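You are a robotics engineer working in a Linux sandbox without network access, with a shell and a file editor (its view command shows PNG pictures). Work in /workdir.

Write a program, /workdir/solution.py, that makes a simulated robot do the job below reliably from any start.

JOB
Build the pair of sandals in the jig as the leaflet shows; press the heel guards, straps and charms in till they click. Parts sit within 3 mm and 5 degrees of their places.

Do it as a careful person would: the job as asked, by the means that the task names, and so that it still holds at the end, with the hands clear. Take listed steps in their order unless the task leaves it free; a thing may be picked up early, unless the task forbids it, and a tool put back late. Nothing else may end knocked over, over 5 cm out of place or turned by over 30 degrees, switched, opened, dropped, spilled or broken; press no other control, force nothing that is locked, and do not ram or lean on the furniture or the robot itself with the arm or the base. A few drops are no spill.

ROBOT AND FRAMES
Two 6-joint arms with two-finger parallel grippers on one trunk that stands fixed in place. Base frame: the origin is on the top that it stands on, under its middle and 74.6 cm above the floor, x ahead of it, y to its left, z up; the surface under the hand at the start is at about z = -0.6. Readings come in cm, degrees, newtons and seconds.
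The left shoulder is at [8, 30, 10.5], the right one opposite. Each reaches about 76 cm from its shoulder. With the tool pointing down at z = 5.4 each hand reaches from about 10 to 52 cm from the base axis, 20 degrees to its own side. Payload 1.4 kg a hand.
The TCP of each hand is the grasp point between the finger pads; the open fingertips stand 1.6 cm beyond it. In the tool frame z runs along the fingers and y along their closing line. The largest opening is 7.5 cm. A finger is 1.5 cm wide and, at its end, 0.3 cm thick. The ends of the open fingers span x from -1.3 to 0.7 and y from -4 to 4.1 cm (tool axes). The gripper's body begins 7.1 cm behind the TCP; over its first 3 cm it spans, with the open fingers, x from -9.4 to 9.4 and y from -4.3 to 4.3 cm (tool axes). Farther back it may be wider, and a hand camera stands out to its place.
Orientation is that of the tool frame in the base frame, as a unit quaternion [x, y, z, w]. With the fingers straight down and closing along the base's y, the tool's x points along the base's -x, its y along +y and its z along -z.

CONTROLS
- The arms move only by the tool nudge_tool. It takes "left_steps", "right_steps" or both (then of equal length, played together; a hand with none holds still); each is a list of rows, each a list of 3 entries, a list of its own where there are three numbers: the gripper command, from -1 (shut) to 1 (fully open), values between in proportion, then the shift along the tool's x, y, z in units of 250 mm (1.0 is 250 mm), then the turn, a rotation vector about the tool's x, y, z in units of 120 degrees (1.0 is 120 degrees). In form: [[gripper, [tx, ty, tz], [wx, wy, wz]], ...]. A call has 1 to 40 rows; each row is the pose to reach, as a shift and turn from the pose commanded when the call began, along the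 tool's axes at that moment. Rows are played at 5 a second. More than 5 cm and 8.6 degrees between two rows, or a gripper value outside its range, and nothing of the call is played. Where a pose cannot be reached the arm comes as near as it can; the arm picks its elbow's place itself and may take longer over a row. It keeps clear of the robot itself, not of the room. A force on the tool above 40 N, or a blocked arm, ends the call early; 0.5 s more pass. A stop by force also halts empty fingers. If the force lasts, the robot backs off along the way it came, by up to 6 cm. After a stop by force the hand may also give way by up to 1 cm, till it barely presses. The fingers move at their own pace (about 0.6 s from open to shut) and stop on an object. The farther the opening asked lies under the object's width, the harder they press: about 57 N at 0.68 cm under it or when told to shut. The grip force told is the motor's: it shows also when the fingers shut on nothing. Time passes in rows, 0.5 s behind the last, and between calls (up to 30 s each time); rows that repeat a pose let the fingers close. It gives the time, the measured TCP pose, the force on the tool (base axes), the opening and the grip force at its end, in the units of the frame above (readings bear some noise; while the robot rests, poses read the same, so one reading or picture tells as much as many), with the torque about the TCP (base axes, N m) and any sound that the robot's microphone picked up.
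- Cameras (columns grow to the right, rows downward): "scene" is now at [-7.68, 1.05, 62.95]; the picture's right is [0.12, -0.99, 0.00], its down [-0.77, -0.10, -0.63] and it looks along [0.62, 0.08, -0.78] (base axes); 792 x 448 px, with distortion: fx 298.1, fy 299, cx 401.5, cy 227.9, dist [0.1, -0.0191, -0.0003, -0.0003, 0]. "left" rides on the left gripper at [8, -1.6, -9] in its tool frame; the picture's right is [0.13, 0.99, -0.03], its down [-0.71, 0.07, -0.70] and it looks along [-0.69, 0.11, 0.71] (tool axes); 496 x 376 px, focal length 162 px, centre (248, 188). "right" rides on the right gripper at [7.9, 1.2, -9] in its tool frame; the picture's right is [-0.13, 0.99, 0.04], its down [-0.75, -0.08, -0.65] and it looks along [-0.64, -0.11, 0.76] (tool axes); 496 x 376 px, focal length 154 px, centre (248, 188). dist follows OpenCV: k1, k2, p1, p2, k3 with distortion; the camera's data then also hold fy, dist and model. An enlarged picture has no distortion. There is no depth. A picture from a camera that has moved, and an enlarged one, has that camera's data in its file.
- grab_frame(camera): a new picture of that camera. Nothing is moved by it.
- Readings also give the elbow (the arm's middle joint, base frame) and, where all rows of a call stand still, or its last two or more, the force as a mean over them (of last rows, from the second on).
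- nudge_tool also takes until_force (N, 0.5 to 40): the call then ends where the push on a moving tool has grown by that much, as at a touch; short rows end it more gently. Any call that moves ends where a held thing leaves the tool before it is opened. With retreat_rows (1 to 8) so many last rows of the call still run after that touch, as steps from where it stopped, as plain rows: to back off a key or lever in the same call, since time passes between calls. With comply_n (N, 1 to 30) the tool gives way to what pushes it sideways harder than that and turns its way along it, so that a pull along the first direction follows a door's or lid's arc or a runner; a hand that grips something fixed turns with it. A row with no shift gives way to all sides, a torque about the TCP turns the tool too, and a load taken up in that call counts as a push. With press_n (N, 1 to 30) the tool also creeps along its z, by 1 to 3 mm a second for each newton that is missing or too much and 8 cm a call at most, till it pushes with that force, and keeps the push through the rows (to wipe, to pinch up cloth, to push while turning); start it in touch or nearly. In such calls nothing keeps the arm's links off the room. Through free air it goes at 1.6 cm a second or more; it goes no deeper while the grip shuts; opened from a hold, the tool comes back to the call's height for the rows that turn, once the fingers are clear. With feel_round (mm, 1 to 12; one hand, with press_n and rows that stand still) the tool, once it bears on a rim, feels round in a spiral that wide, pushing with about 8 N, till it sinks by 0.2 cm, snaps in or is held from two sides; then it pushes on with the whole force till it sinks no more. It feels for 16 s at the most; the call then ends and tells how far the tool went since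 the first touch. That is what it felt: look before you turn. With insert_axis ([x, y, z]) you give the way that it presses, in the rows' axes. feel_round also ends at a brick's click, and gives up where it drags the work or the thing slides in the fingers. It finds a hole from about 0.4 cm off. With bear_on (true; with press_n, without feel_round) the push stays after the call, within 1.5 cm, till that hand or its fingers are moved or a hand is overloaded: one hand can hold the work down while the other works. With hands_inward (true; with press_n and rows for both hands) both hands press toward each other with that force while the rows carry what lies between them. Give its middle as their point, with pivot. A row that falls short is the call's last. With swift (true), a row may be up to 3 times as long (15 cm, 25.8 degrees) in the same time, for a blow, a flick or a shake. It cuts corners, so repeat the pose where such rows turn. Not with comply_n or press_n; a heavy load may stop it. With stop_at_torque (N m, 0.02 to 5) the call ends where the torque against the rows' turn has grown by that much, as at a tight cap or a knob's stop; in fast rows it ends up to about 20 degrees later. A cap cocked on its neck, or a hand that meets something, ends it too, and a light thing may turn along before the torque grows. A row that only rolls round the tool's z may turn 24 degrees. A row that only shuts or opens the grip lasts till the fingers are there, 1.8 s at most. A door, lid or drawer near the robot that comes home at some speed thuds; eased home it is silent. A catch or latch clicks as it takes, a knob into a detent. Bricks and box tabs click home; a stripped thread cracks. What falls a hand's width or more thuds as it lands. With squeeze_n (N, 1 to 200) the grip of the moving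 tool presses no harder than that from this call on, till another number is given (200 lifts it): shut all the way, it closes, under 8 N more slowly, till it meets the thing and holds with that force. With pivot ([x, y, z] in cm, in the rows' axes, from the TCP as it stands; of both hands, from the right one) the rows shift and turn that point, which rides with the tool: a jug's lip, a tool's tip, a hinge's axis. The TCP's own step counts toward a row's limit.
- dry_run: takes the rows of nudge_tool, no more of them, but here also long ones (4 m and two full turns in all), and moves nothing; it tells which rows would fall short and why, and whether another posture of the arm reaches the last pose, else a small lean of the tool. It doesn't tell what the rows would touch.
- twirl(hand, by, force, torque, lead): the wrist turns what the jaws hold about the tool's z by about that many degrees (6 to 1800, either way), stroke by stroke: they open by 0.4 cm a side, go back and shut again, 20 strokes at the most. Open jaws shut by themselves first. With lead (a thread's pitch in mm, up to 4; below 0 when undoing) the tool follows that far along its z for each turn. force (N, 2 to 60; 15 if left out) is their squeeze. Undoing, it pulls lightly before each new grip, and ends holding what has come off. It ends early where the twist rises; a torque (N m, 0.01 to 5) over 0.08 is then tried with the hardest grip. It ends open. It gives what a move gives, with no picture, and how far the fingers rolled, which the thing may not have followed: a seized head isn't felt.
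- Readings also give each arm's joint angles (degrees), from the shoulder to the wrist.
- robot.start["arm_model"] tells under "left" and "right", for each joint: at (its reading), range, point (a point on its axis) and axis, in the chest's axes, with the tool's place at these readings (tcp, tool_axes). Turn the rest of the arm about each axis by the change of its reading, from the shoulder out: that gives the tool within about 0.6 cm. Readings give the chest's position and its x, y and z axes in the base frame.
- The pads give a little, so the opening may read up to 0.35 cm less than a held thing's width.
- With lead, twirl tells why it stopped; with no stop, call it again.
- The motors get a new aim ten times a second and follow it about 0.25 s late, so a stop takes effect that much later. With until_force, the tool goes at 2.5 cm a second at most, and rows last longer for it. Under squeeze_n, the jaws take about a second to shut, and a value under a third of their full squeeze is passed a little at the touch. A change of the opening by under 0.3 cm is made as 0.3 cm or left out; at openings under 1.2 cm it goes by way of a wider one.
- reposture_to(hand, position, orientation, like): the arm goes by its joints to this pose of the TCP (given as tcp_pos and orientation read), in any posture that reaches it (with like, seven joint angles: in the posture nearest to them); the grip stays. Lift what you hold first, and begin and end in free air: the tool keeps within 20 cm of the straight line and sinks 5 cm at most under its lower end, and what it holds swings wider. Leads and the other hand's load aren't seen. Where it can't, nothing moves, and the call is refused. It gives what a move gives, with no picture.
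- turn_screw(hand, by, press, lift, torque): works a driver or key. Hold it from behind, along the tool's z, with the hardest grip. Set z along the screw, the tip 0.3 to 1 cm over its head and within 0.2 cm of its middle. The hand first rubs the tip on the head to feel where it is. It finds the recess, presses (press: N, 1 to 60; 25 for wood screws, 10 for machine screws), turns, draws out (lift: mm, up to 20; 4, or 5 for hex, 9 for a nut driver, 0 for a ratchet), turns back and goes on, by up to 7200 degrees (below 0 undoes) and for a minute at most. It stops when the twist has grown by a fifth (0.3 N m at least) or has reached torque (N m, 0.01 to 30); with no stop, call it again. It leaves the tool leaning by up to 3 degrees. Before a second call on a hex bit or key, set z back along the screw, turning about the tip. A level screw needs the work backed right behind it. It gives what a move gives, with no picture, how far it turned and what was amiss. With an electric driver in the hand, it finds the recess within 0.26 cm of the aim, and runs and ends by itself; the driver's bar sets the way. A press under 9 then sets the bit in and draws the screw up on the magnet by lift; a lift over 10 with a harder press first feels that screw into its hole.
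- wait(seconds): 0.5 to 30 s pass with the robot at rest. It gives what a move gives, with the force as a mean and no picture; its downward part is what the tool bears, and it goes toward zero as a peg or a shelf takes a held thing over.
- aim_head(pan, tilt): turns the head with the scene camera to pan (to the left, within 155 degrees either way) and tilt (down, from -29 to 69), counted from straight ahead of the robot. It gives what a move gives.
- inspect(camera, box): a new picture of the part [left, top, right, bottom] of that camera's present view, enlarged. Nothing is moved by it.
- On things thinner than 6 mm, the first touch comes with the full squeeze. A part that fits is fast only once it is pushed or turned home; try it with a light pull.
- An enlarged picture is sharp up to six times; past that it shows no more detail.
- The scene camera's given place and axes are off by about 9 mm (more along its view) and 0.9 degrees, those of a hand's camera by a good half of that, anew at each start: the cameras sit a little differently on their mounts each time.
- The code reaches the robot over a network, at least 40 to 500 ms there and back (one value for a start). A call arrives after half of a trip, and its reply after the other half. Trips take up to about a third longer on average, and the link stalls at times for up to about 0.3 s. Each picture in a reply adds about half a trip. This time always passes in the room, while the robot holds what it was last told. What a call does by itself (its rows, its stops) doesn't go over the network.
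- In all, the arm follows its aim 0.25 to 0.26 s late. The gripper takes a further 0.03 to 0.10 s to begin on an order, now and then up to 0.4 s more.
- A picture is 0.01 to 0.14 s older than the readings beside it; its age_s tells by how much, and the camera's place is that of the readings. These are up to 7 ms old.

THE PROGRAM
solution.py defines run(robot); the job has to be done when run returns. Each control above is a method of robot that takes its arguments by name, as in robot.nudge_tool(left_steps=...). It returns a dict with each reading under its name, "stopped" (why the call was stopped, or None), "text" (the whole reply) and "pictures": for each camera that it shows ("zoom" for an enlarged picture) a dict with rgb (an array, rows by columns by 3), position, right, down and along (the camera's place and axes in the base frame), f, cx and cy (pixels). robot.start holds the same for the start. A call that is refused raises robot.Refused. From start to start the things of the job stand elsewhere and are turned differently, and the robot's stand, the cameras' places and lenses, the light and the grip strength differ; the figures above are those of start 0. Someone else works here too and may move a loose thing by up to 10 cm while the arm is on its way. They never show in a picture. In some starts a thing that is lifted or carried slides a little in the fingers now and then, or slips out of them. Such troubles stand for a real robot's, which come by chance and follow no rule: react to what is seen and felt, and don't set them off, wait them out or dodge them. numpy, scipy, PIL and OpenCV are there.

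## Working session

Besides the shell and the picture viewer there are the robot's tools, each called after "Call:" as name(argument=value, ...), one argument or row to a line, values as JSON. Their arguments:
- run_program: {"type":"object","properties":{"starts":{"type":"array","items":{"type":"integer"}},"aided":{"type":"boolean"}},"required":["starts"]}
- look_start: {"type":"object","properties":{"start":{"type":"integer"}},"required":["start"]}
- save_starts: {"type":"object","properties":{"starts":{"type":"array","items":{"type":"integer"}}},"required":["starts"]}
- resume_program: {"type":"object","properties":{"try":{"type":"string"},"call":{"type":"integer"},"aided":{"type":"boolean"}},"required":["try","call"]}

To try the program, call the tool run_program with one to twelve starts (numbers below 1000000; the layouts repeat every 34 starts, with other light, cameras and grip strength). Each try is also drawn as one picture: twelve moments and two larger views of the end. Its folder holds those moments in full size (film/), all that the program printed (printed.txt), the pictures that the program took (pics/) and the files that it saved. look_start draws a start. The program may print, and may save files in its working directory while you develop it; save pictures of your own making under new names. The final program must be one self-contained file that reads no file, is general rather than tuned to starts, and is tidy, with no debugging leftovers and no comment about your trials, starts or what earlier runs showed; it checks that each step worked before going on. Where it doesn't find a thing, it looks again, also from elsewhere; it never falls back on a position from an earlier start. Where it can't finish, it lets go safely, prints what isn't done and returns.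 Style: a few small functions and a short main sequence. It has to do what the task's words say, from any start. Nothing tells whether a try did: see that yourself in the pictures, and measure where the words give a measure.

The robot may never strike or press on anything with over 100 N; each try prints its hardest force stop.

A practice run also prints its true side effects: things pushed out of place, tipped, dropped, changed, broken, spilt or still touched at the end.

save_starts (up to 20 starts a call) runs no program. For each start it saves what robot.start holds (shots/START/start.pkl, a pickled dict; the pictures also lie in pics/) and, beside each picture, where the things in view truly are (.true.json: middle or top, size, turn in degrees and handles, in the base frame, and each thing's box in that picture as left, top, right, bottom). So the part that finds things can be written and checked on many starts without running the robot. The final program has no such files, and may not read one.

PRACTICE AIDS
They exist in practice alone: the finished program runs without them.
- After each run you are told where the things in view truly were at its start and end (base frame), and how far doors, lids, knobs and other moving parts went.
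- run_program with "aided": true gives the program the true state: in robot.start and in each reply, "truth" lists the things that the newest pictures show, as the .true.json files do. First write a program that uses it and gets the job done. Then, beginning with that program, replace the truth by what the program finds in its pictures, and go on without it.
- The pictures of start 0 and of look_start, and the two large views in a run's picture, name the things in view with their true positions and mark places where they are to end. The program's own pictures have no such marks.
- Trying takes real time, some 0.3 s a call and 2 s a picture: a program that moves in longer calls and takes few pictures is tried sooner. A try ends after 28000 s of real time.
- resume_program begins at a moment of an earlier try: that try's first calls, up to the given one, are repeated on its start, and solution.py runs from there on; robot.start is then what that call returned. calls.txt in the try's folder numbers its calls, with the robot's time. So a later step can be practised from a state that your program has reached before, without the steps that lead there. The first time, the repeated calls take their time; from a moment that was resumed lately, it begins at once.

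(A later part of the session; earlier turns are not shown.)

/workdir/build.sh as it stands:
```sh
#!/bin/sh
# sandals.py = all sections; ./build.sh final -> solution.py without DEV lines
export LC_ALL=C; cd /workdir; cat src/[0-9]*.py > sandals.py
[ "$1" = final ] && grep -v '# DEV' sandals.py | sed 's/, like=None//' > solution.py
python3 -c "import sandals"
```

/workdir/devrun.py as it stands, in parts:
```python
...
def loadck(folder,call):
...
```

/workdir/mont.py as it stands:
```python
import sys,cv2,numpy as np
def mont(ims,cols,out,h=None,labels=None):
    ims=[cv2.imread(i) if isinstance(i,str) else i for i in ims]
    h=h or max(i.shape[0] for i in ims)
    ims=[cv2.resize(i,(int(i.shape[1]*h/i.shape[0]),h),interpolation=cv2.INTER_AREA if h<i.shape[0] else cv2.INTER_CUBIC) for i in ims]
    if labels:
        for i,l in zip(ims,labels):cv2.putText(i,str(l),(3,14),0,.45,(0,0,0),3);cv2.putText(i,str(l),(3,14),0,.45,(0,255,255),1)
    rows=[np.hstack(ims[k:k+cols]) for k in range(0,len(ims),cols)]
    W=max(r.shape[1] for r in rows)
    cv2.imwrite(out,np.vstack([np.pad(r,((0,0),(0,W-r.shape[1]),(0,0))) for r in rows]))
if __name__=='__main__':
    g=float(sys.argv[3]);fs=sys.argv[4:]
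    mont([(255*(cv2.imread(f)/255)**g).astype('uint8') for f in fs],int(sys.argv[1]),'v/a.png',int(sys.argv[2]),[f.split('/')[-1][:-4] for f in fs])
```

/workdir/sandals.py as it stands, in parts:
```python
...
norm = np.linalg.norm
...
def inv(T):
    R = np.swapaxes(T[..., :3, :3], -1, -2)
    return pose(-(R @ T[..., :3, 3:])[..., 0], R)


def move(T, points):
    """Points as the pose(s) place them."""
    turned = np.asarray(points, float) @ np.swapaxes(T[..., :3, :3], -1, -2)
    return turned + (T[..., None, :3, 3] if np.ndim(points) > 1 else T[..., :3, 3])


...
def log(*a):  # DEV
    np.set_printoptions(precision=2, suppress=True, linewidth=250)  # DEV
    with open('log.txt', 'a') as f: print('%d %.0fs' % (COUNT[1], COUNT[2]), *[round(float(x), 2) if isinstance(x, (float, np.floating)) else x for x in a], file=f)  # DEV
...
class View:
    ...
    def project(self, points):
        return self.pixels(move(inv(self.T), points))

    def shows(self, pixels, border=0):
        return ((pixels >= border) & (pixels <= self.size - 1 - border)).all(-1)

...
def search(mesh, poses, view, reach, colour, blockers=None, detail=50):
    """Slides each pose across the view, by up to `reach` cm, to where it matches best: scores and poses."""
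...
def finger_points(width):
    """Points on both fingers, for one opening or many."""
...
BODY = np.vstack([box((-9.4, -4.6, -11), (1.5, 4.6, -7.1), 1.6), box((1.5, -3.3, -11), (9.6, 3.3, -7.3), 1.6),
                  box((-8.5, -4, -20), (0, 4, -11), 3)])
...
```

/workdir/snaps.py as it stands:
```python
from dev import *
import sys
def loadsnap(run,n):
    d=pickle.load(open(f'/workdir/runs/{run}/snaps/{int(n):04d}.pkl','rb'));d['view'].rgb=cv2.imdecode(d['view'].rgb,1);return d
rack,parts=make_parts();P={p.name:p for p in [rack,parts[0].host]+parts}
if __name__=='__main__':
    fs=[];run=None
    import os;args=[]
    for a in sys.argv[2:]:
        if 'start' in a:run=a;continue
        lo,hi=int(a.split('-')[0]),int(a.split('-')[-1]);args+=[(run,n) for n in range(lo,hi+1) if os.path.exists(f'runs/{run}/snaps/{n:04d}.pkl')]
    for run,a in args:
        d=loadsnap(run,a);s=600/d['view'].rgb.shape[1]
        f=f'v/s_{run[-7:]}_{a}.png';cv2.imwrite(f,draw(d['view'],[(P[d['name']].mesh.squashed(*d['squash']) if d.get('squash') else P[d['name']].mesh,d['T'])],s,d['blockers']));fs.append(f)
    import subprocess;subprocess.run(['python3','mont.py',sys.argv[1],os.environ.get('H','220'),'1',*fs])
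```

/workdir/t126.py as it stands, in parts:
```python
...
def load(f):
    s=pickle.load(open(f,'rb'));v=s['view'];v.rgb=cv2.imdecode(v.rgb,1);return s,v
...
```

```bash
cd /workdir; grep "thud" runs/076_start623/log.txt | cut -c1-80; grep " aside \| shove " runs/076_start623/log.txt | cut -c1-95; ls runs/076_start623/film | tr '\n' ' '; python3 - <<'E'
import devrun
from sandals import *
import glob
b=devrun.loadck('076_start623',1078)
print(move(inv(b.stand),b.parts[13].middle))
E
```

```text
134 197s  aside purple flower charm left 10.76 None [-35.2  -31.75] tilt 0.0 0.0 tool 12.0 12.0
158 247s  aside blue ball charm left 12.83 None [ 21.57 -25.45] tilt 0.0 0.0 tool 6.0 6.0 pad [
181 306s  aside teal heel guard left 22.98 None [ 24.82 -13.33] tilt 90.0 90.0 tool 41.1 41.1 p
197 344s  aside teal heel guard left 26.7 None [ 21.76 -13.04] tilt 90.0 90.0 tool 41.1 41.1 pa
217 388s  aside teal heel guard left 20.38 None [ 21.7  -10.22] tilt 90.0 90.0 tool 40.46 40.46
232 417s  aside teal heel guard left 23.05 None [ 27.27 -14.14] tilt 90.0 90.0 tool 40.46 40.46
251 465s  aside yellow star charm left 18.99 None [-19.98 -11.48] tilt 0.0 0.0 tool 42.0 42.0 p
269 520s  aside yellow star charm left 21.81 None [-22.15 -11.3 ] tilt 0.0 0.0 tool 42.0 42.0 p
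287 565s  shove yellow star charm left [ 3.65 25.86  0.54] [ 6.22 -6.22  0.  ] 39.47 side -0.59
300 599s  aside yellow star charm right 18.28 None [48.38  6.7 ] tilt 45.41 45.41 tool 44.59 44
364 762s  aside right sole left 8.76 None [-20.17 -11.78] tilt 0.0 0.0 tool 18.0 18.0 pad [1.4 
386 799s  aside right sole left 8.93 None [ 10.59 -14.48] tilt 0.0 0.0 tool 0.0 0.0 pad [1.21 1
630 1297s  aside orange heel guard left 9.87 None [-24.52 -11.25] tilt 90.36 0.0 tool 40.36 50.
689 1415s  aside teal heel guard right 22.86 None [32.1  -0.34] tilt 90.0 90.0 tool 6.65 6.65 p
708 1455s  aside teal heel guard right 10.32 None [ 26.22 -10.32] tilt 90.0 0.0 tool 45.38 45.0
768 1580s  aside teal heel guard left 31.19 None [27.71 -7.07] tilt 179.75 132.0 tool 4.9 43.04
788 1626s  aside teal heel guard right 10.42 None [ 27.11 -10.57] tilt 90.0 0.0 tool 45.38 45.0
926 1913s  aside teal strap left 29.25 None [24.31 -8.25] tilt 180.0 90.0 tool 48.0 42.0 pad [0
949 1976s  aside teal strap right 11.97 None [ 17.48 -15.94] tilt 90.0 0.0 tool 48.0 42.0 pad [
1004 2093s  aside white cloud charm left 15.38 None [-24.54 -11.43] tilt 90.0 90.0 tool 0.0 0.0
1028 2149s  aside white cloud charm left 22.35 strap [-5.    1.08] tilt 90.0 0.0 tool 42.0 48.0
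00_0s.png 01_111s.png 02_284s.png 03_774s.png 04_1182s.png 05_1804s.png 06_2444s.png 07_2773s.png 08_3111s.png 09_3672s.png 10_3978s.png 11_4453s.png [12.97270253  0.4436929   0.1086551 ]
```

```bash
cd /workdir; python3 - <<'E'
import cv2,numpy as np
fs=['03_774s','04_1182s','05_1804s','06_2444s']
ims=[cv2.imread('runs/076_start623/film/%s.png'%f) for f in fs]
print(ims[0].shape)
h,w=ims[0].shape[:2]
out=[cv2.resize(i[int(.35*h):int(.9*h),int(.3*w):int(.75*w)],None,fx=1.6,fy=1.6,interpolation=cv2.INTER_CUBIC) for i in ims]
cv2.imwrite('v/a.png',np.vstack([np.hstack(out[:2]),np.hstack(out[2:])]))
E
```

```text
(400, 640, 3)
```

View /workdir/v/a.png

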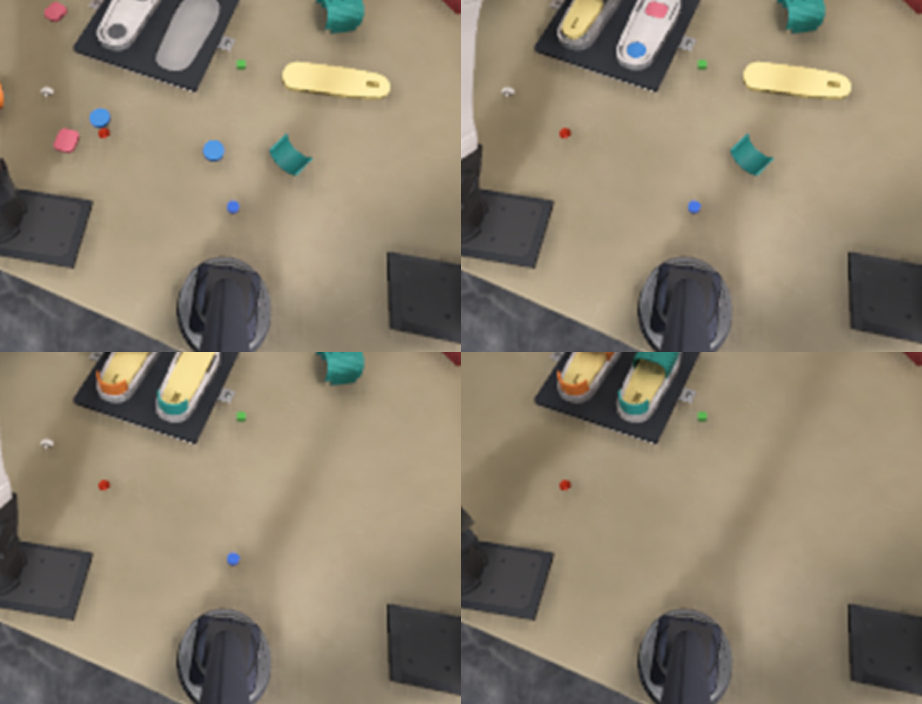

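```bash
cd /workdir; export OPENBLAS_NUM_THREADS=1; cat > t127.py <<'E'
import glob,pickle,devrun
from sandals import *
b=devrun.loadck('076_start623',1078);P=b.parts[13].middle
for f in sorted(glob.glob('runs/076_start623/snaps/*.pkl')):
    c=int(f[-8:-4])
    if 870<c<1090:
        s=pickle.load(open(f,'rb'));v=s['view'];v.rgb=cv2.imdecode(v.rgb,1)
        d=norm(move(s['tool'],np.vstack([finger_points(s['width']),BODY]))-P,axis=1).min()
        px=v.project(P)
        col=v.rgb[int(px[1]),int(px[0])] if v.shows(px) else ''
        if d<14 or len(col):print(c,s['name'],round(d,1),col)
E
python3 t127.py
python3 - <<'E'
import glob,re
# how often has the ball been seen toppled after having been seen upright
n=t=g=0
for f in sorted(glob.glob('/workdir/runs/0[4-7]*_start*/log.txt')):
    up=False
    for l in open(f):
        m=re.search(r'recognise blue ball charm -> blue ball charm (\S+) \[.*\] tilt (\S+)',l)
        if m and float(m[1])>.6:
            if float(m[2])<15: n+=not up; up=True
            elif up: t+=1;up=False;print(f[14:27],l.split()[0],m[2],end='; ')
print('\nupright',n,'toppled',t)
E
```

```text
872 left sole 34.2 [19 28 50]
879 left sole 34.5 [30 37 65]
908 teal strap 10.9 
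909 teal strap 10.9 
915 teal strap 12.1 
917 teal strap 12.0 [145 136 120]
922 jig 12.6 [140 130 110]
924 teal strap 9.0 [109 103  84]
926 teal strap 8.6 [88 84 73]
931 teal strap 3.5 [144 122  97]
940 teal strap 4.0 [149 129 100]
952 teal strap 13.3 
961 teal strap 8.9 [152 141 117]
967 teal strap 11.9 
971 teal strap 9.4 
977 teal strap 10.0 
1081 blue ball charm 7.3 [109 100  83]
1084 blue ball charm 6.9 [127 118  97]
1087 blue ball charm 7.4 [121 103  84]
1089 jig 9.7 [116 100  81]
047_start79/l 821 41.94; 050_start174/ 1977 178.95; 051_start212/ 1181 90.09; 051_start219/ 1745 178.84; 059_start351/ 930 90.13; 063_start515/ 1236 43.13; 063_start519/ 973 42.67; 064_start555/ 164 90.03; 065_start555/ 185 41.8; 071_start602/ 139 42.31; 071_start606/ 458 42.36; 
upright 190 toppled 11
```

```bash
cd /workdir && W=170 ./L 076_start623 "settle\|push\|SLANT\|options" | awk '$1>890&&$1<928' | head -30; H=170 python3 snaps.py 6 076_start623 895-932
```

```text
891 refit orange strap .79 [. -.04 -.12 .12 -.13 .22]
891 misfit orange strap .05 -.1 .22 clicked True
891 == teal strap real 1351 cpu 76
894 rec teal strap .9 [-.02 -.23 -.25 -.39 -.56 .13] tilt .2 low -.3 
894 direct teal strap right 3.05 sole [5. 2.98] tilt .0 .0 tool 36.0 36.0 pad [.4 1.31] w 5.6 6.7
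897 refit teal strap .78 [.02 .1 -.33 .69 .47 -.03]
898 felt inf 
903 gripped teal strap width 3.62 of 5.6 force 1.6 [-.05 -. .02 -.03 .14 -.01]
905 refit teal strap .26 [.02 .05 .55 4.46 1.17 -.56]
906 refit teal strap .36 [1.27 -2.19 .42 -30.3 -19.23 -1.36]
906 TROUBLE teal strap the teal strap does not sit in the hand as it should
906 put teal strap None .78 lean .0 grasp off [. . . . -. .]
908 refit teal strap .28 [-.01 .04 .29 1.11 -4.91 -.71]
909 refit teal strap .26 [.03 .18 -.42 2.4 14.74 -.16]
915 rec teal strap -.13 [-.96 2.53 1.38 40.21 23.23 67.83] tilt 43.6 low .09 
917 rec teal strap .03 [-1.89 -3.06 1. 23.48 49.09 137.2] tilt 41.47 low -.31 
920 rec teal strap -.07 [-1.44 -1.83 4.75 26.62 167.01 -6.46] tilt 168.39 low -.06 
922 look_over [21.4 -13.92 .] []
924 rec teal strap .91 [-.1 -.08 .07 .1 -.15 .36] tilt 179.88 low -.15 
926 rec teal strap 1.09 [.01 .21 -.1 -.06 .96 -.35] tilt 179.04 low -.14 
926 aside teal strap left 29.25 None [24.31 -8.25] tilt 180.0 90.0 tool 48.0 42.0 pad [.42 1.82] w 5.84 6.94
```

View /workdir/v/a.png

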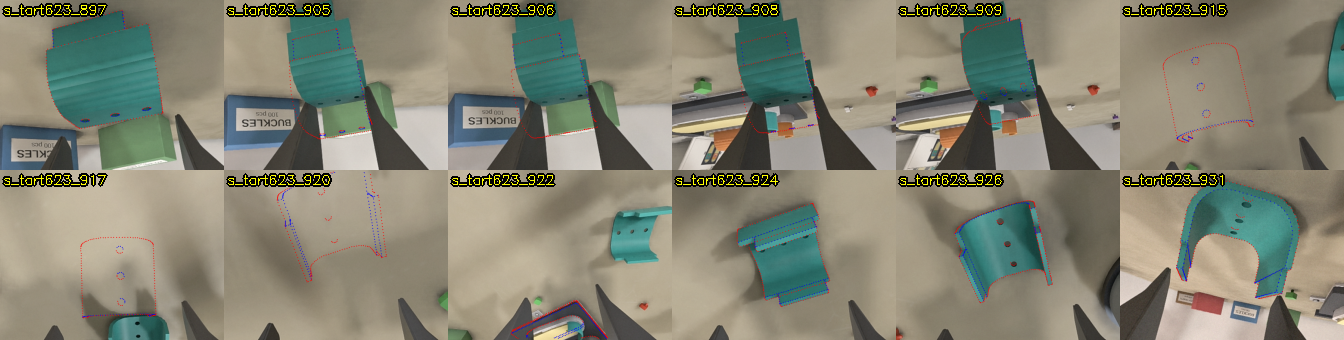

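```bash
cd /workdir && ./build.sh final && awk 'length>120' solution.py | wc -l; grep -n "DEV\|log(\|snap(\|pickle\|open(\|truth\|COUNT\|LAST" solution.py | head; python3 -c "import solution; print('ok')"; python3 -m pyflakes solution.py 2>/dev/null | head; wc -l solution.py; sed -n 1,32p solution.py; cp solution.py solution_077.py
```

```text
0
589:    red, green, blue = np.moveaxis(np.log(balanced + .03), -1, 0)
ok
2726 solution.py
"""Builds the pair of sandals in the jig.

All poses are 4 x 4 matrices (cm, degrees) in the jig's frame: the origin is on the table under the
jig's middle, x points to the right foot, y to the toes and z up. Parts are found by matching
their outlines in the pictures, and both arms are calibrated by looking at the jig.

The main sequence is at the end of the file: `run` surveys the table, and `build` then takes the
parts in the leaflet's order. Each is looked at closely, carried to its seat (by way of other places
if it must be turned over or change hands), pressed home, and checked by sight or by its click.
"""
import contextlib
import copy
import itertools
import re
from collections import Counter, namedtuple

import cv2
import numpy as np
from scipy import fft, ndimage
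from scipy.interpolate import CubicSpline
from scipy.optimize import least_squares
from scipy.spatial import ConvexHull
from scipy.spatial.transform import Rotation

cv2.setNumThreads(1)
RANDOM = np.random.default_rng(0)
norm = np.linalg.norm


class Trouble(Exception):
    """A step that did not work out."""
```

Call:
run_program(
  starts=[625,626,627,628,629,630,631,632,633,634,635,636],
)

```text
start 625: the program ran to its end; ended at 2306 s after 1038 calls; force stops 0; side effects: none; picture: runs/077_start625/film.png
truly, at the start (base frame, cm): left-foot sandal sole middle [21.7, -11.1, 0.2], turned 72.0 degrees; round heel cushion middle [14.7, 22.4, -0.5], turned 13.0 degrees; square toe cushion middle [30.0, -2.2, -0.5], turned -127.0 degrees; left-foot footbed middle [21.7, 50.5, -0.4], turned -88.0 degrees; right-foot sandal sole middle [26.1, 67.8, 0.2], turned -157.0 degrees; round heel cushion middle [16.1, 32.8, -0.5], turned 33.0 degrees; right-foot footbed middle [40.7, -5.8, -0.4], turned -85.0 degrees; orange heel guard middle [13.7, 9.9, 0.2], turned -93.0 degrees; orange sandal strap middle [26.4, -25.5, 1.4], turned -175.0 degrees; yellow star charm middle [40.7, 8.7, -0.2], turned 36.0 degrees; blue ball charm middle [57.7, 22.5, -0.2], turned 24.0 degrees; white cloud charm middle [18.8, 49.8, 0.6], turned 130.0 degrees; teal heel guard middle [12.4, 43.5, 0.2], turned 72.0 degrees; teal sandal strap middle [40.8, 43.2, 1.4], turned -128.0 degrees; purple flower charm middle [31.2, 44.9, -0.2], turned -29.0 degrees; red heart charm middle [36.2, 18.4, 0.2], turned 146.0 degrees
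truly, at the end (base frame, cm): left-foot sandal sole middle [34.0, 27.9, 0.6], turned -90.0 degrees; left-foot footbed middle [34.3, 27.9, 1.6], turned -90.0 degrees; right-foot sandal sole middle [34.0, 17.9, 0.6], turned -89.0 degrees; right-foot footbed middle [34.2, 18.0, 1.6], turned -89.0 degrees; orange heel guard middle [27.0, 27.9, 2.2], turned -88.0 degrees; orange sandal strap middle [37.0, 27.9, 2.7], turned -89.0 degrees; yellow star charm middle [39.0, 28.0, 5.1], turned -17.0 degrees; blue ball charm middle [37.0, 27.9, 5.1], turned -3.0 degrees; white cloud charm middle [35.2, 27.9, 5.1], turned -88.0 degrees; teal heel guard middle [27.0, 17.9, 2.2], turned -88.0 degrees; teal sandal strap middle [37.0, 18.0, 2.7], turned -89.0 degrees; purple flower charm middle [38.9, 18.0, 5.1], turned 55.0 degrees; red heart charm middle [37.0, 18.0, 5.1], turned -90.0 degrees; green diamond charm middle [35.1, 17.9, 5.1], turned 1.0 degrees

start 626: the program ran to its end; ended at 3270 s after 1322 calls; force stops 0; side effects: none; picture: runs/077_start626/film.png
truly, at the start (base frame, cm): left-foot sandal sole middle [32.1, 30.1, 0.5], turned 100.0 degrees; round heel cushion middle [8.9, 2.0, -0.2], turned 120.0 degrees; square toe cushion middle [31.4, 42.4, -0.2], turned -12.0 degrees; left-foot footbed middle [23.2, -26.1, -0.1], turned -38.0 degrees; right-foot sandal sole middle [29.8, -46.9, 0.5], turned -72.0 degrees; round heel cushion middle [49.3, -38.9, -0.2], turned 143.0 degrees; square toe cushion middle [40.1, -34.3, -0.2], turned 129.0 degrees; right-foot footbed middle [19.8, 18.2, -0.1], turned -92.0 degrees; orange heel guard middle [60.2, -16.9, 0.5], turned 67.0 degrees; orange sandal strap middle [39.0, 18.3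, 1.8], turned -7.0 degrees; yellow star charm middle [43.0, -21.4, 0.2], turned 14.0 degrees; blue ball charm middle [47.5, -21.1, 0.2], turned -3.0 degrees; white cloud charm middle [20.0, 2.3, 0.0], turned 102.0 degrees; teal heel guard middle [44.2, 9.8, 0.5], turned -145.0 degrees; teal sandal strap middle [52.3, -29.7, 1.8], turned 126.0 degrees; purple flower charm middle [13.1, -1.7, 0.2], turned -66.0 degrees
truly, at the end (base frame, cm): left-foot sandal sole middle [36.8, -1.5, 0.9], turned -87.0 degrees; square toe cushion middle [40.5, -11.2, 1.0], turned -86.0 degrees; left-foot footbed middle [37.0, -1.5, 1.9], turned -87.0 degrees; right-foot sandal sole middle [37.3, -11.5, 0.9], turned -87.0 degrees; right-foot footbed middle [37.4, -11.4, 1.9], turned -87.0 degrees; orange heel guard middle [29.7, -1.9, 2.5], turned -88.0 degrees; orange sandal strap middle [39.8, -1.3, 3.0], turned -87.0 degrees; yellow star charm middle [41.7, -1.2, 5.4], turned -15.0 degrees; blue ball charm middle [39.8, -1.3, 5.4], turned 65.0 degrees; white cloud charm middle [38.0, -1.4, 5.4], turned -86.0 degrees; teal heel guard middle [30.3, -11.8, 2.5], turned -86.0 degrees; teal sandal strap middle [40.3, -11.3, 3.0], turned -87.0 degrees; purple flower charm middle [42.2, -11.2, 5.4], turned 129.0 degrees; red heart charm middle [40.3, -11.3, 5.4], turned -87.0 degrees; green diamond charm middle [38.4, -11.4, 5.4], turned 93.0 degrees

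start 627: the program ran to its end; ended at 2949 s after 1352 calls; force stops 0; side effects: none; picture: runs/077_start627/film.png
truly, at the start (base frame, cm): left-foot sandal sole middle [34.7, -25.9, 0.1], turned -109.0 degrees; round heel cushion middle [14.3, 24.5, -0.5], turned -36.0 degrees; square toe cushion middle [20.5, 19.8, -0.5], turned 90.0 degrees; left-foot footbed middle [25.0, 38.0, -0.5], turned 9.0 degrees; right-foot sandal sole middle [44.5, 58.2, 0.1], turned -132.0 degrees; round heel cushion middle [21.2, -38.8, -0.5], turned 72.0 degrees; square toe cushion middle [55.5, -4.0, -0.5], turned 105.0 degrees; right-foot footbed middle [32.4, -15.1, -0.5], turned -110.0 degrees; orange heel guard middle [9.4, 15.1, 0.2], turned -18.0 degrees; orange sandal strap middle [45.8, -20.8, 1.4], turned -123.0 degrees; yellow star charm middle [57.9, 16.8, -0.2], turned -19.0 degrees; blue ball charm middle [59.5, 11.8, -0.2], turned -40.0 degrees; white cloud charm middle [57.3, 5.6, -0.4], turned -69.0 degrees; teal heel guard middle [32.5, 29.2, 0.2], turned 86.0 degrees; teal sandal strap middle [47.5, 28.0, 1.4], turned -169.0 degrees; purple flower charm middle [49.2, -7.8, -0.2], turned -109.0 degrees
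truly, at the end (base frame, cm): left-foot sandal sole middle [36.5, 16.7, 0.5], turned -95.0 degrees; left-foot footbed middle [36.7, 16.5, 1.5], turned -95.0 degrees; right-foot sandal sole middle [35.6, 6.7, 0.5], turned -96.0 degrees; square toe cushion middle [38.9, 6.4, 0.7], turned -96.0 degrees; right-foot footbed middle [35.9, 6.7, 1.5], turned -96.0 degrees; orange heel guard middle [29.5, 17.3, 2.1], turned -94.0 degrees; orange sandal strap middle [39.5, 16.4, 2.6], turned -95.0 degrees; yellow star charm middle [41.4, 16.2, 5.1], turned 121.0 degrees; blue ball charm middle [39.5, 16.4, 5.1], turned 170.0 degrees; white cloud charm middle [37.7, 16.5, 5.1], turned -95.0 degrees; teal heel guard middle [28.7, 7.4, 2.1], turned -96.0 degrees; teal sandal strap middle [38.7, 6.4, 2.6], turned -97.0 degrees; purple flower charm middle [40.5, 6.2, 5.1], turned 117.0 degrees; red heart charm middle [38.6, 6.4, 5.1], turned -97.0 degrees; green diamond charm middle [36.8, 6.6, 5.1], turned -7.0 degrees

start 628: the program ran to its end; ended at 4256 s after 2293 calls; force stops 0; side effects: none; picture: runs/077_start628/film.png
truly, at the start (base frame, cm): left-foot sandal sole middle [47.0, -32.8, 0.2], turned 126.0 degrees; round heel cushion middle [24.0, -39.2, -0.5], turned -24.0 degrees; square toe cushion middle [16.3, -1.8, -0.5], turned 158.0 degrees; left-foot footbed middle [34.2, 27.8, -0.4], turned 71.0 degrees; right-foot sandal sole middle [33.5, 40.5, 0.2], turned -57.0 degrees; round heel cushion middle [11.0, -5.6, -0.5], turned 40.0 degrees; square toe cushion middle [28.5, 16.9, -0.5], turned -36.0 degrees; right-foot footbed middle [18.7, -26.9, -0.4], turned 173.0 degrees; orange heel guard middle [39.7, -44.8, 0.2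], turned -46.0 degrees; orange sandal strap middle [40.7, 18.5, 1.4], turned 109.0 degrees; yellow star charm middle [28.0, -14.0, -0.2], turned 173.0 degrees; blue ball charm middle [61.3, 0.2, -0.2], turned 164.0 degrees; white cloud charm middle [16.1, 8.8, -0.3], turned -146.0 degrees; teal heel guard middle [8.2, 14.4, 0.2], turned -81.0 degrees; teal sandal strap middle [32.4, -30.1, 1.4], turned 49.0 degrees; purple flower charm middle [33.6, 16.2, -0.2], turned -53.0 degrees
truly, at the end (base frame, cm): left-foot sandal sole middle [47.0, -32.8, 0.2], turned 126.0 degrees; round heel cushion middle [24.0, -39.2, -0.5], turned -24.0 degrees; square toe cushion middle [16.3, -1.8, -0.5], turned 158.0 degrees; left-foot footbed middle [34.2, 27.8, -0.4], turned 71.0 degrees; right-foot sandal sole middle [33.5, 40.5, 0.2], turned -57.0 degrees; round heel cushion middle [11.0, -5.6, -0.5], turned 40.0 degrees; square toe cushion middle [28.5, 16.9, -0.5], turned -36.0 degrees; right-foot footbed middle [18.7, -26.9, -0.4], turned 173.0 degrees; orange heel guard middle [39.7, -44.8, 0.2], turned -46.0 degrees; orange sandal strap middle [45.9, 21.0, 1.4], turned 106.0 degrees; yellow star charm middle [28.0, -14.0, -0.2], turned 173.0 degrees; blue ball charm middle [35.8, 2.6, -2.3], turned 49.0 degrees; white cloud charm middle [16.1, 8.8, -0.3], turned -146.0 degrees; teal heel guard middle [8.2, 14.4, 0.2], turned -81.0 degrees; teal sandal strap middle [32.4, -30.1, 1.4], turned 49.0 degrees; purple flower charm middle [33.6, 16.2, -0.2], turned -53.0 degrees
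Stopped: the blue ball charm is not in sight. Not fitted: left sole, right sole, left round cushion, left square cushion, right round cushion, right square cushion, left footbed, right footbed, orange heel guard, teal heel guard, orange strap, teal strap, white cloud charm, blue ball charm, yellow star charm, green diamond charm, red heart charm, purple flower charm.

start 629: the program ran to its end; ended at 2385 s after 1002 calls; force stops 0; side effects: none; picture: runs/077_start629/film.png
truly, at the start (base frame, cm): left-foot sandal sole middle [22.6, -36.3, 0.8], turned 43.0 degrees; round heel cushion middle [57.5, 40.0, 0.1], turned 2.0 degrees; square toe cushion middle [51.7, 18.1, 0.1], turned 49.0 degrees; left-foot footbed middle [22.0, 30.5, 0.2], turned -32.0 degrees; right-foot sandal sole middle [31.5, 49.1, 0.8], turned -69.0 degrees; round heel cushion middle [59.1, -0.8, 0.1], turned -86.0 degrees; square toe cushion middle [48.1, -15.6, 0.1], turned -151.0 degrees; right-foot footbed middle [14.7, -4.4, 0.2], turned 150.0 degrees; orange heel guard middle [33.2, 29.6, 0.8], turned 93.0 degrees; orange sandal strap middle [43.2, 26.4, 2.0], turned 150.0 degrees; yellow star charm middle [26.9, -4.3, 0.5], turned -25.0 degrees; blue ball charm middle [38.6, 31.0, 0.4], turned -15.0 degrees; white cloud charm middle [54.1, 36.1, 0.3], turned -35.0 degrees; teal heel guard middle [18.3, 16.8, 0.8], turned -73.0 degrees; teal sandal strap middle [50.3, -24.4, 2.0], turned 156.0 degrees; purple flower charm middle [39.6, -2.0, 0.9], turned -9.0 degrees
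truly, at the end (base frame, cm): left-foot sandal sole middle [39.3, 10.6, 1.2], turned -102.0 degrees; round heel cushion middle [34.0, 11.7, 1.3], turned 20.0 degrees; square toe cushion middle [40.4, 0.0, 1.3], turned -102.0 degrees; left-foot footbed middle [39.5, 10.6, 2.2], turned -102.0 degrees; right-foot sandal sole middle [37.2, 0.7, 1.2], turned -102.0 degrees; round heel cushion middle [32.0, 1.9, 1.3], turned -20.0 degrees; right-foot footbed middle [37.4, 0.7, 2.2], turned -102.0 degrees; orange heel guard middle [32.4, 12.1, 2.8], turned -102.0 degrees; orange sandal strap middle [42.2, 9.9, 3.3], turned -103.0 degrees; yellow star charm middle [44.0, 9.5, 5.7], turned 113.0 degrees; blue ball charm middle [42.2, 9.9, 5.7], turned -103.0 degrees; white cloud charm middle [40.4, 10.3, 5.7], turned -103.0 degrees; teal heel guard middle [30.3, 2.2, 2.8], turned -102.0 degrees; teal sandal strap middle [40.1, 0.1, 3.3], turned -102.0 degrees; purple flower charm middle [42.0, -0.3, 5.7], turned 43.0 degrees; red heart charm middle [40.1, 0.1, 5.7], turned -104.0 degrees

start 630: the program ran to its end; ended at 2887 s after 1321 calls; force stops 0; side effects: none; picture: runs/077_start630/film.png
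truly, at the start (base frame, cm): left-foot sandal sole middle [15.8, -48.2, 0.7], turned -100.0 degrees; round heel cushion middle [7.3, -5.9, 0.1], turned -110.0 degrees; square toe cushion middle [14.7, 7.1, 0.1], turned 100.0 degrees; left-foot footbed middle [35.2, 25.1, 0.1], turned -109.0 degrees; right-foot sandal sole middle [38.0, 38.8, 0.7], turned 90.0 degrees; round heel cushion middle [36.6, -34.8, 0.1], turned 72.0 degrees; square toe cushion middle [49.6, -16.0, 0.1], turned -25.0 degrees; right-foot footbed middle [23.8, -28.5, 0.1], turned -123.0 degrees; orange heel guard middle [15.5, -3.9, 0.7], turned -108.0 degrees; orange sandal strap middle [53.8, -0.1, 2.0], turned -81.0 degrees; yellow star charm middle [31.5, -10.4, 0.8], turned -100.0 degrees; blue ball charm middle [18.1, 3.3, 0.4], turned -44.0 degrees; white cloud charm middle [35.1, -18.9, 0.2], turned -53.0 degrees; teal heel guard middle [-2.5, -26.9, 0.7], turned -22.0 degrees; teal sandal strap middle [39.4, -27.1, 2.0], turned -158.0 degrees; purple flower charm middle [47.2, -20.5, 0.4], turned 92.0 degrees
truly, at the end (base frame, cm): left-foot sandal sole middle [32.1, 1.2, 1.1], turned -98.0 degrees; left-foot footbed middle [32.2, 1.0, 2.1], turned -98.0 degrees; right-foot sandal sole middle [30.5, -8.7, 1.1], turned -98.0 degrees; right-foot footbed middle [30.7, -8.7, 2.1], turned -98.0 degrees; orange heel guard middle [25.1, 2.2, 2.7], turned -98.0 degrees; orange sandal strap middle [35.0, 0.7, 3.2], turned -98.0 degrees; yellow star charm middle [36.9, 0.5, 5.6], turned 46.0 degrees; blue ball charm middle [35.0, 0.7, 5.6], turned -48.0 degrees; white cloud charm middle [33.2, 1.0, 5.6], turned -99.0 degrees; teal heel guard middle [23.5, -7.6, 2.7], turned -98.0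 degrees; teal sandal strap middle [33.5, -9.1, 3.2], turned -99.0 degrees; purple flower charm middle [35.4, -9.4, 5.6], turned -27.0 degrees; red heart charm middle [33.5, -9.1, 5.6], turned -99.0 degrees; green diamond charm middle [31.6, -8.8, 5.6], turned -9.0 degrees

start 631: the program ran to its end; ended at 2542 s after 1227 calls; force stops 0; side effects: none; picture: runs/077_start631/film.png
truly, at the start (base frame, cm): left-foot sandal sole middle [26.8, 44.8, 0.6], turned -62.0 degrees; square toe cushion middle [24.1, 24.9, -0.1], turned -91.0 degrees; left-foot footbed middle [20.7, -18.9, 0.0], turned 102.0 degrees; right-foot sandal sole middle [33.5, -37.6, 0.6], turned 173.0 degrees; round heel cushion middle [18.2, -11.0, -0.1], turned 117.0 degrees; square toe cushion middle [21.6, 0.4, -0.1], turned -131.0 degrees; right-foot footbed middle [33.0, 54.9, 0.0], turned 92.0 degrees; orange heel guard middle [16.9, 21.3, 0.6], turned -95.0 degrees; orange sandal strap middle [41.7, 29.4, 1.8], turned -88.0 degrees; yellow star charm middle [48.4, -11.0, 0.2], turned 11.0 degrees; blue ball charm middle [29.3, 23.0, 0.2], turned 89.0 degrees; white cloud charm middle [35.8, -15.6, 0.1], turned -135.0 degrees; teal heel guard middle [62.7, 10.3, 0.6], turned 136.0 degrees; teal sandal strap middle [13.5, 1.0, 1.8], turned 66.0 degrees; purple flower charm middle [54.3, 9.8, 0.2], turned 98.0 degrees; red heart charm middle [36.1, 14.6, 0.6], turned 37.0 degrees
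truly, at the end (base frame, cm): left-foot sandal sole middle [35.6, 12.4, 1.0], turned -86.0 degrees; left-foot footbed middle [35.8, 12.4, 2.0], turned -86.0 degrees; right-foot sandal sole middle [36.2, 2.4, 1.0], turned -86.0 degrees; right-foot footbed middle [36.4, 2.4, 2.0], turned -86.0 degrees; orange heel guard middle [28.6, 12.0, 2.5], turned -86.0 degrees; orange sandal strap middle [38.6, 12.6, 3.0], turned -86.0 degrees; yellow star charm middle [40.5, 12.8, 5.5], turned -14.0 degrees; blue ball charm middle [38.6, 12.6, 5.5], turned -180.0 degrees; white cloud charm middle [36.8, 12.5, 5.5], turned -87.0 degrees; teal heel guard middle [29.1, 2.0, 2.5], turned -85.0 degrees; teal sandal strap middle [39.2, 2.7, 3.0], turned -87.0 degrees; purple flower charm middle [41.0, 2.7, 5.5], turned 130.0 degrees; red heart charm middle [39.2, 2.7, 5.5], turned -87.0 degrees; green diamond charm middle [37.3, 2.5, 5.5], turned -86.0 degrees

start 632: the program ran to its end; ended at 2622 s after 1217 calls; force stops 0; side effects: none; picture: runs/077_start632/film.png
truly, at the start (base frame, cm): left-foot sandal sole middle [40.9, 61.3, 1.0], turned -171.0 degrees; round heel cushion middle [36.8, -16.4, 0.3], turned -126.0 degrees; square toe cushion middle [15.1, 22.5, 0.3], turned 119.0 degrees; left-foot footbed middle [49.6, 56.7, 0.4], turned 175.0 degrees; right-foot sandal sole middle [18.4, -19.2, 1.0], turned 168.0 degrees; round heel cushion middle [25.8, 42.4, 0.3], turned -131.0 degrees; square toe cushion middle [48.7, -0.3, 0.3], turned -1.0 degrees; right-foot footbed middle [37.0, 0.8, 0.4], turned -102.0 degrees; orange heel guard middle [39.6, 37.8, 1.0], turned 33.0 degrees; orange sandal strap middle [17.3, 8.9, 2.3],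 turned 168.0 degrees; yellow star charm middle [35.8, 2.1, 1.6], turned -75.0 degrees; blue ball charm middle [50.7, 37.5, 0.7], turned 138.0 degrees; white cloud charm middle [45.4, 38.5, 0.5], turned 71.0 degrees; teal heel guard middle [63.6, 11.8, 1.0], turned -78.0 degrees; teal sandal strap middle [12.9, 46.3, 2.3], turned -174.0 degrees; purple flower charm middle [20.8, 27.8, 0.7], turned 163.0 degrees
truly, at the end (base frame, cm): left-foot sandal sole middle [37.4, 27.6, 1.4], turned -95.0 degrees; left-foot footbed middle [37.6, 27.6, 2.4], turned -96.0 degrees; right-foot sandal sole middle [36.6, 17.5, 1.4], turned -95.0 degrees; round heel cushion middle [32.1, 28.1, 1.5], turned -132.0 degrees; square toe cushion middle [39.9, 17.2, 1.5], turned -95.0 degrees; right-foot footbed middle [36.8, 17.6, 2.4], turned -96.0 degrees; orange heel guard middle [30.4, 28.3, 3.0], turned -94.0 degrees; orange sandal strap middle [40.4, 27.3, 3.5], turned -95.0 degrees; yellow star charm middle [42.4, 27.1, 5.9], turned -167.0 degrees; blue ball charm middle [40.4, 27.3, 5.9], turned -120.0 degrees; white cloud charm middle [38.6, 27.5, 5.9], turned -95.0 degrees; teal heel guard middle [29.6, 18.2, 3.0], turned -96.0 degrees; teal sandal strap middle [39.6, 17.3, 3.5], turned -95.0 degrees; purple flower charm middle [41.5, 17.1, 5.9], turned -95.0 degrees; red heart charm middle [39.6, 17.3, 5.9], turned -95.0 degrees; green diamond charm middle [37.7, 17.4, 5.9], turned 86.0 degrees

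start 633: the program ran to its end; ended at 2694 s after 1111 calls; force stops 0; side effects: none; picture: runs/077_start633/film.png
truly, at the start (base frame, cm): left-foot sandal sole middle [52.4, -40.3, 0.4], turned -171.0 degrees; round heel cushion middle [16.1, 12.1, -0.3], turned 171.0 degrees; square toe cushion middle [38.0, 24.0, -0.3], turned -77.0 degrees; left-foot footbed middle [24.0, 26.4, -0.2], turned -98.0 degrees; round heel cushion middle [14.9, -27.4, -0.3], turned -49.0 degrees; square toe cushion middle [12.4, 2.8, -0.3], turned -1.0 degrees; right-foot footbed middle [32.3, -29.2, -0.2], turned -42.0 degrees; orange heel guard middle [58.7, -8.6, 0.4], turned -160.0 degrees; orange sandal strap middle [55.6, 10.2, 1.6], turned 122.0 degrees; yellow star charm middle [25.2, 19.2, 0.0], turned -30.0 degrees; blue ball charm middle [41.6, -8.8, 0.0], turned -161.0 degrees; white cloud charm middle [25.5, -19.7, -0.1], turned -168.0 degrees; teal heel guard middle [17.1, -1.7, 0.4], turned -159.0 degrees; teal sandal strap middle [37.8, 34.1, 1.6], turned -155.0 degrees; purple flower charm middle [56.6, -1.7, 0.0], turned 55.0 degrees; red heart charm middle [29.0, -10.9, 0.1], turned 58.0 degrees
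truly, at the end (base frame, cm): left-foot sandal sole middle [32.4, 8.2, 0.8], turned -79.0 degrees; square toe cushion middle [35.6, 8.8, 0.9], turned -78.0 degrees; left-foot footbed middle [32.6, 8.3, 1.8], turned -79.0 degrees; right-foot sandal sole middle [34.4, -1.7, 0.8], turned -79.0 degrees; right-foot footbed middle [34.5, -1.7, 1.8], turned -79.0 degrees; orange heel guard middle [25.5, 6.8, 2.4], turned -79.0 degrees; orange sandal strap middle [35.3, 8.7, 2.9], turned -78.0 degrees; yellow star charm middle [37.1, 9.1, 5.3], turned 139.0 degrees; blue ball charm middle [35.3, 8.7, 5.3], turned 161.0 degrees; white cloud charm middle [33.5, 8.4, 5.3], turned -78.0 degrees; teal heel guard middle [27.5, -3.1, 2.4], turned -79.0 degrees; teal sandal strap middle [37.3, -1.1, 2.9], turned -79.0 degrees; purple flower charm middle [39.2, -0.7, 5.3], turned -5.0 degrees; red heart charm middle [37.3, -1.1, 5.3], turned -79.0 degrees; green diamond charm middle [35.5, -1.5, 5.3], turned -78.0 degrees; leaflet middle [52.6, 41.8, 12.6], turned -79.0 degrees

start 634: the program ran to its end; ended at 2279 s after 976 calls; force stops 0; side effects: none; picture: runs/077_start634/film.png
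truly, at the start (base frame, cm): left-foot sandal sole middle [41.4, -31.6, 0.6], turned -29.0 degrees; round heel cushion middle [31.7, 35.7, 0.0], turned 173.0 degrees; square toe cushion middle [3.1, 16.7, 0.0], turned -84.0 degrees; left-foot footbed middle [21.6, 42.2, 0.0], turned -88.0 degrees; right-foot sandal sole middle [33.8, 56.1, 0.6], turned 108.0 degrees; round heel cushion middle [57.9, 11.1, 0.0], turned 42.0 degrees; square toe cushion middle [47.7, 1.3, 0.0], turned -125.0 degrees; right-foot footbed middle [21.3, -12.6, 0.0], turned -70.0 degrees; orange heel guard middle [26.5, 33.0, 0.7], turned -151.0 degrees; orange sandal strap middle [11.3, -0.7, 1.9], turned -34.0 degrees; yellow star charm middle [28.3, -11.7, 1.2], turned 159.0 degrees; blue ball charm middle [27.1, 0.0, 0.3], turned -125.0 degrees; white cloud charm middle [46.1, -6.8, 0.1], turned -168.0 degrees; teal heel guard middle [35.4, -3.6, 0.7], turned 15.0 degrees; teal sandal strap middle [40.0, 31.8, 1.9], turned -172.0 degrees; purple flower charm middle [40.1, 40.9, 0.3], turned 40.0 degrees
truly, at the end (base frame, cm): left-foot sandal sole middle [32.7, 20.5, 1.0], turned -84.0 degrees; round heel cushion middle [28.6, 9.9, 1.2], turned 176.0 degrees; left-foot footbed middle [32.9, 20.4, 2.0], turned -84.0 degrees; right-foot sandal sole middle [33.8, 10.5, 1.0], turned -83.0 degrees; round heel cushion middle [27.3, 19.8, 1.2], turned 51.0 degrees; square toe cushion middle [37.1, 11.0, 1.2], turned -82.0 degrees; right-foot footbed middle [34.0, 10.6, 2.0], turned -82.0 degrees; orange heel guard middle [25.7, 19.7, 2.6], turned -83.0 degrees; orange sandal strap middle [35.7, 20.8, 3.1], turned -84.0 degrees; yellow star charm middle [37.7, 21.0, 5.5], turned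 -84.0 degrees; blue ball charm middle [35.7, 20.8, 5.5], turned 17.0 degrees; white cloud charm middle [33.9, 20.6, 5.5], turned -85.0 degrees; teal heel guard middle [26.9, 9.7, 2.6], turned -84.0 degrees; teal sandal strap middle [36.8, 10.9, 3.1], turned -83.0 degrees; purple flower charm middle [38.7, 11.2, 5.5], turned 132.0 degrees; red heart charm middle [36.8, 10.9, 5.5], turned -83.0 degrees

start 635: the program ran to its end; ended at 2399 s after 1190 calls; force stops 0; side effects: none; picture: runs/077_start635/film.png
truly, at the start (base frame, cm): left-foot sandal sole middle [32.2, 58.0, 0.6], turned 70.0 degrees; round heel cushion middle [17.8, 27.1, 0.0], turned -86.0 degrees; square toe cushion middle [11.4, 23.4, 0.0], turned -175.0 degrees; left-foot footbed middle [29.3, 47.8, 0.0], turned -71.0 degrees; right-foot sandal sole middle [24.7, -23.6, 0.6], turned 112.0 degrees; round heel cushion middle [14.6, 6.9, 0.0], turned -176.0 degrees; square toe cushion middle [17.3, 12.0, 0.0], turned 166.0 degrees; right-foot footbed middle [36.7, -11.0, 0.0], turned 90.0 degrees; orange heel guard middle [19.4, 67.5, 0.7], turned -25.0 degrees; orange sandal strap middle [20.5, 38.4, 1.9], turned 45.0 degrees; yellow star charm middle [53.0, 23.4, 0.3], turned -80.0 degrees; white cloud charm middle [35.6, 43.2, 0.1], turned -144.0 degrees; teal heel guard middle [58.8, 16.1, 0.7], turned 135.0 degrees; teal sandal strap middle [30.5, 2.5, 1.9], turned 121.0 degrees; purple flower charm middle [18.1, 32.9, 0.3], turned -6.0 degrees; red heart charm middle [10.6, 7.7, 0.3], turned -111.0 degrees
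truly, at the end (base frame, cm): left-foot sandal sole middle [32.4, 25.7, 1.0], turned -86.0 degrees; left-foot footbed middle [32.6, 25.6, 2.0], turned -86.0 degrees; right-foot sandal sole middle [33.0, 15.6, 1.0], turned -86.0 degrees; right-foot footbed middle [33.2, 15.6, 2.0], turned -86.0 degrees; orange heel guard middle [25.4, 25.2, 2.6], turned -85.0 degrees; orange sandal strap middle [35.4, 25.9, 3.1], turned -85.0 degrees; yellow star charm middle [37.3, 26.0, 5.5], turned 130.0 degrees; blue ball charm middle [35.4, 25.9, 5.5], turned 131.0 degrees; white cloud charm middle [33.6, 25.7, 5.5], turned -86.0 degrees; teal heel guard middle [26.0, 15.1, 2.6], turned -85.0 degrees; teal sandal strap middle [36.0, 15.8, 3.1], turned -87.0 degrees; purple flower charm middle [37.8, 15.9, 5.5], turned 56.0 degrees; red heart charm middle [36.0, 15.8, 5.5], turned -87.0 degrees; green diamond charm middle [34.1, 15.7, 5.5], turned 94.0 degrees

start 636: the program ran to its end; ended at 2424 s after 1201 calls; force stops 0; side effects: none; picture: runs/077_start636/film.png
truly, at the start (base frame, cm): left-foot sandal sole middle [34.1, -18.0, 0.3], turned 58.0 degrees; round heel cushion middle [23.7, 15.3, -0.4], turned 44.0 degrees; square toe cushion middle [21.4, 22.4, -0.4], turned 122.0 degrees; left-foot footbed middle [27.3, 44.3, -0.3], turned 105.0 degrees; right-foot sandal sole middle [50.7, 48.0, 0.3], turned -130.0 degrees; round heel cushion middle [46.3, 0.3, -0.4], turned -57.0 degrees; square toe cushion middle [49.6, -9.1, -0.4], turned -22.0 degrees; right-foot footbed middle [31.7, -32.5, -0.3], turned -133.0 degrees; orange heel guard middle [28.1, -1.8, 0.3], turned -96.0 degrees; orange sandal strap middle [65.4, 7.5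, 1.5], turned 10.0 degrees; yellow star charm middle [35.8, 1.3, -0.1], turned -109.0 degrees; blue ball charm middle [37.6, 22.6, 0.3], turned -156.0 degrees; white cloud charm middle [40.2, 10.4, 0.2], turned 124.0 degrees; teal heel guard middle [26.8, 28.9, 0.3], turned -27.0 degrees; teal sandal strap middle [48.6, 36.0, 1.5], turned 167.0 degrees; purple flower charm middle [58.1, 4.4, -0.1], turned 92.0 degrees
truly, at the end (base frame, cm): left-foot sandal sole middle [42.3, 21.7, 0.7], turned -102.0 degrees; left-foot footbed middle [42.5, 21.6, 1.7], turned -102.0 degrees; right-foot sandal sole middle [40.0, 11.7, 0.7], turned -103.0 degrees; round heel cushion middle [34.8, 13.0, 0.8], turned -60.0 degrees; right-foot footbed middle [40.2, 11.8, 1.7], turned -103.0 degrees; orange heel guard middle [35.4, 23.1, 2.3], turned -102.0 degrees; orange sandal strap middle [45.2, 21.0, 2.8], turned -102.0 degrees; yellow star charm middle [47.1, 20.7, 5.2], turned 42.0 degrees; blue ball charm middle [45.2, 21.0, 5.2], turned -16.0 degrees; white cloud charm middle [43.5, 21.4, 5.2], turned -102.0 degrees; teal heel guard middle [33.2, 13.4, 2.3], turned -103.0 degrees; teal sandal strap middle [43.0, 11.1, 2.8], turned -103.0 degrees; purple flower charm middle [44.8, 10.7, 5.2], turned 113.0 degrees; red heart charm middle [43.0, 11.1, 5.2], turned -104.0 degrees; green diamond charm middle [41.1, 11.5, 5.2], turned -13.0 degrees
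```

```bash
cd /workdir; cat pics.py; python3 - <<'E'
import cv2,numpy as np
ims=[cv2.imread('runs/077_start%d/film.png'%s) for s in (629,634)]
import glob
out=[]
for s in (629,634):
    i=cv2.imread(sorted(glob.glob('runs/077_start%d/film/*'%s))[-1]);out.append(cv2.resize(i[80:260,200:440],None,fx=2.6,fy=2.6,interpolation=cv2.INTER_CUBIC))
cv2.imwrite('v/b.png',np.hstack(out))
E
H=130 python3 pics.py 9 077_start628 115 260
```

```text
import sys,glob,re,os,subprocess
cols,run,lo,hi=sys.argv[1],sys.argv[2],int(sys.argv[3]),int(sys.argv[4]);step=int(sys.argv[5]) if len(sys.argv)>5 else 1
fs=sorted((int(os.path.basename(f).split('_')[0]),f) for f in glob.glob('runs/%s/pics/*.png'%run))
fs=[f for n,f in fs if lo<=n<=hi][::step];print(len(fs))
subprocess.run(['python3','mont.py',cols,os.environ.get('H','110'),'1',*fs])
39
```

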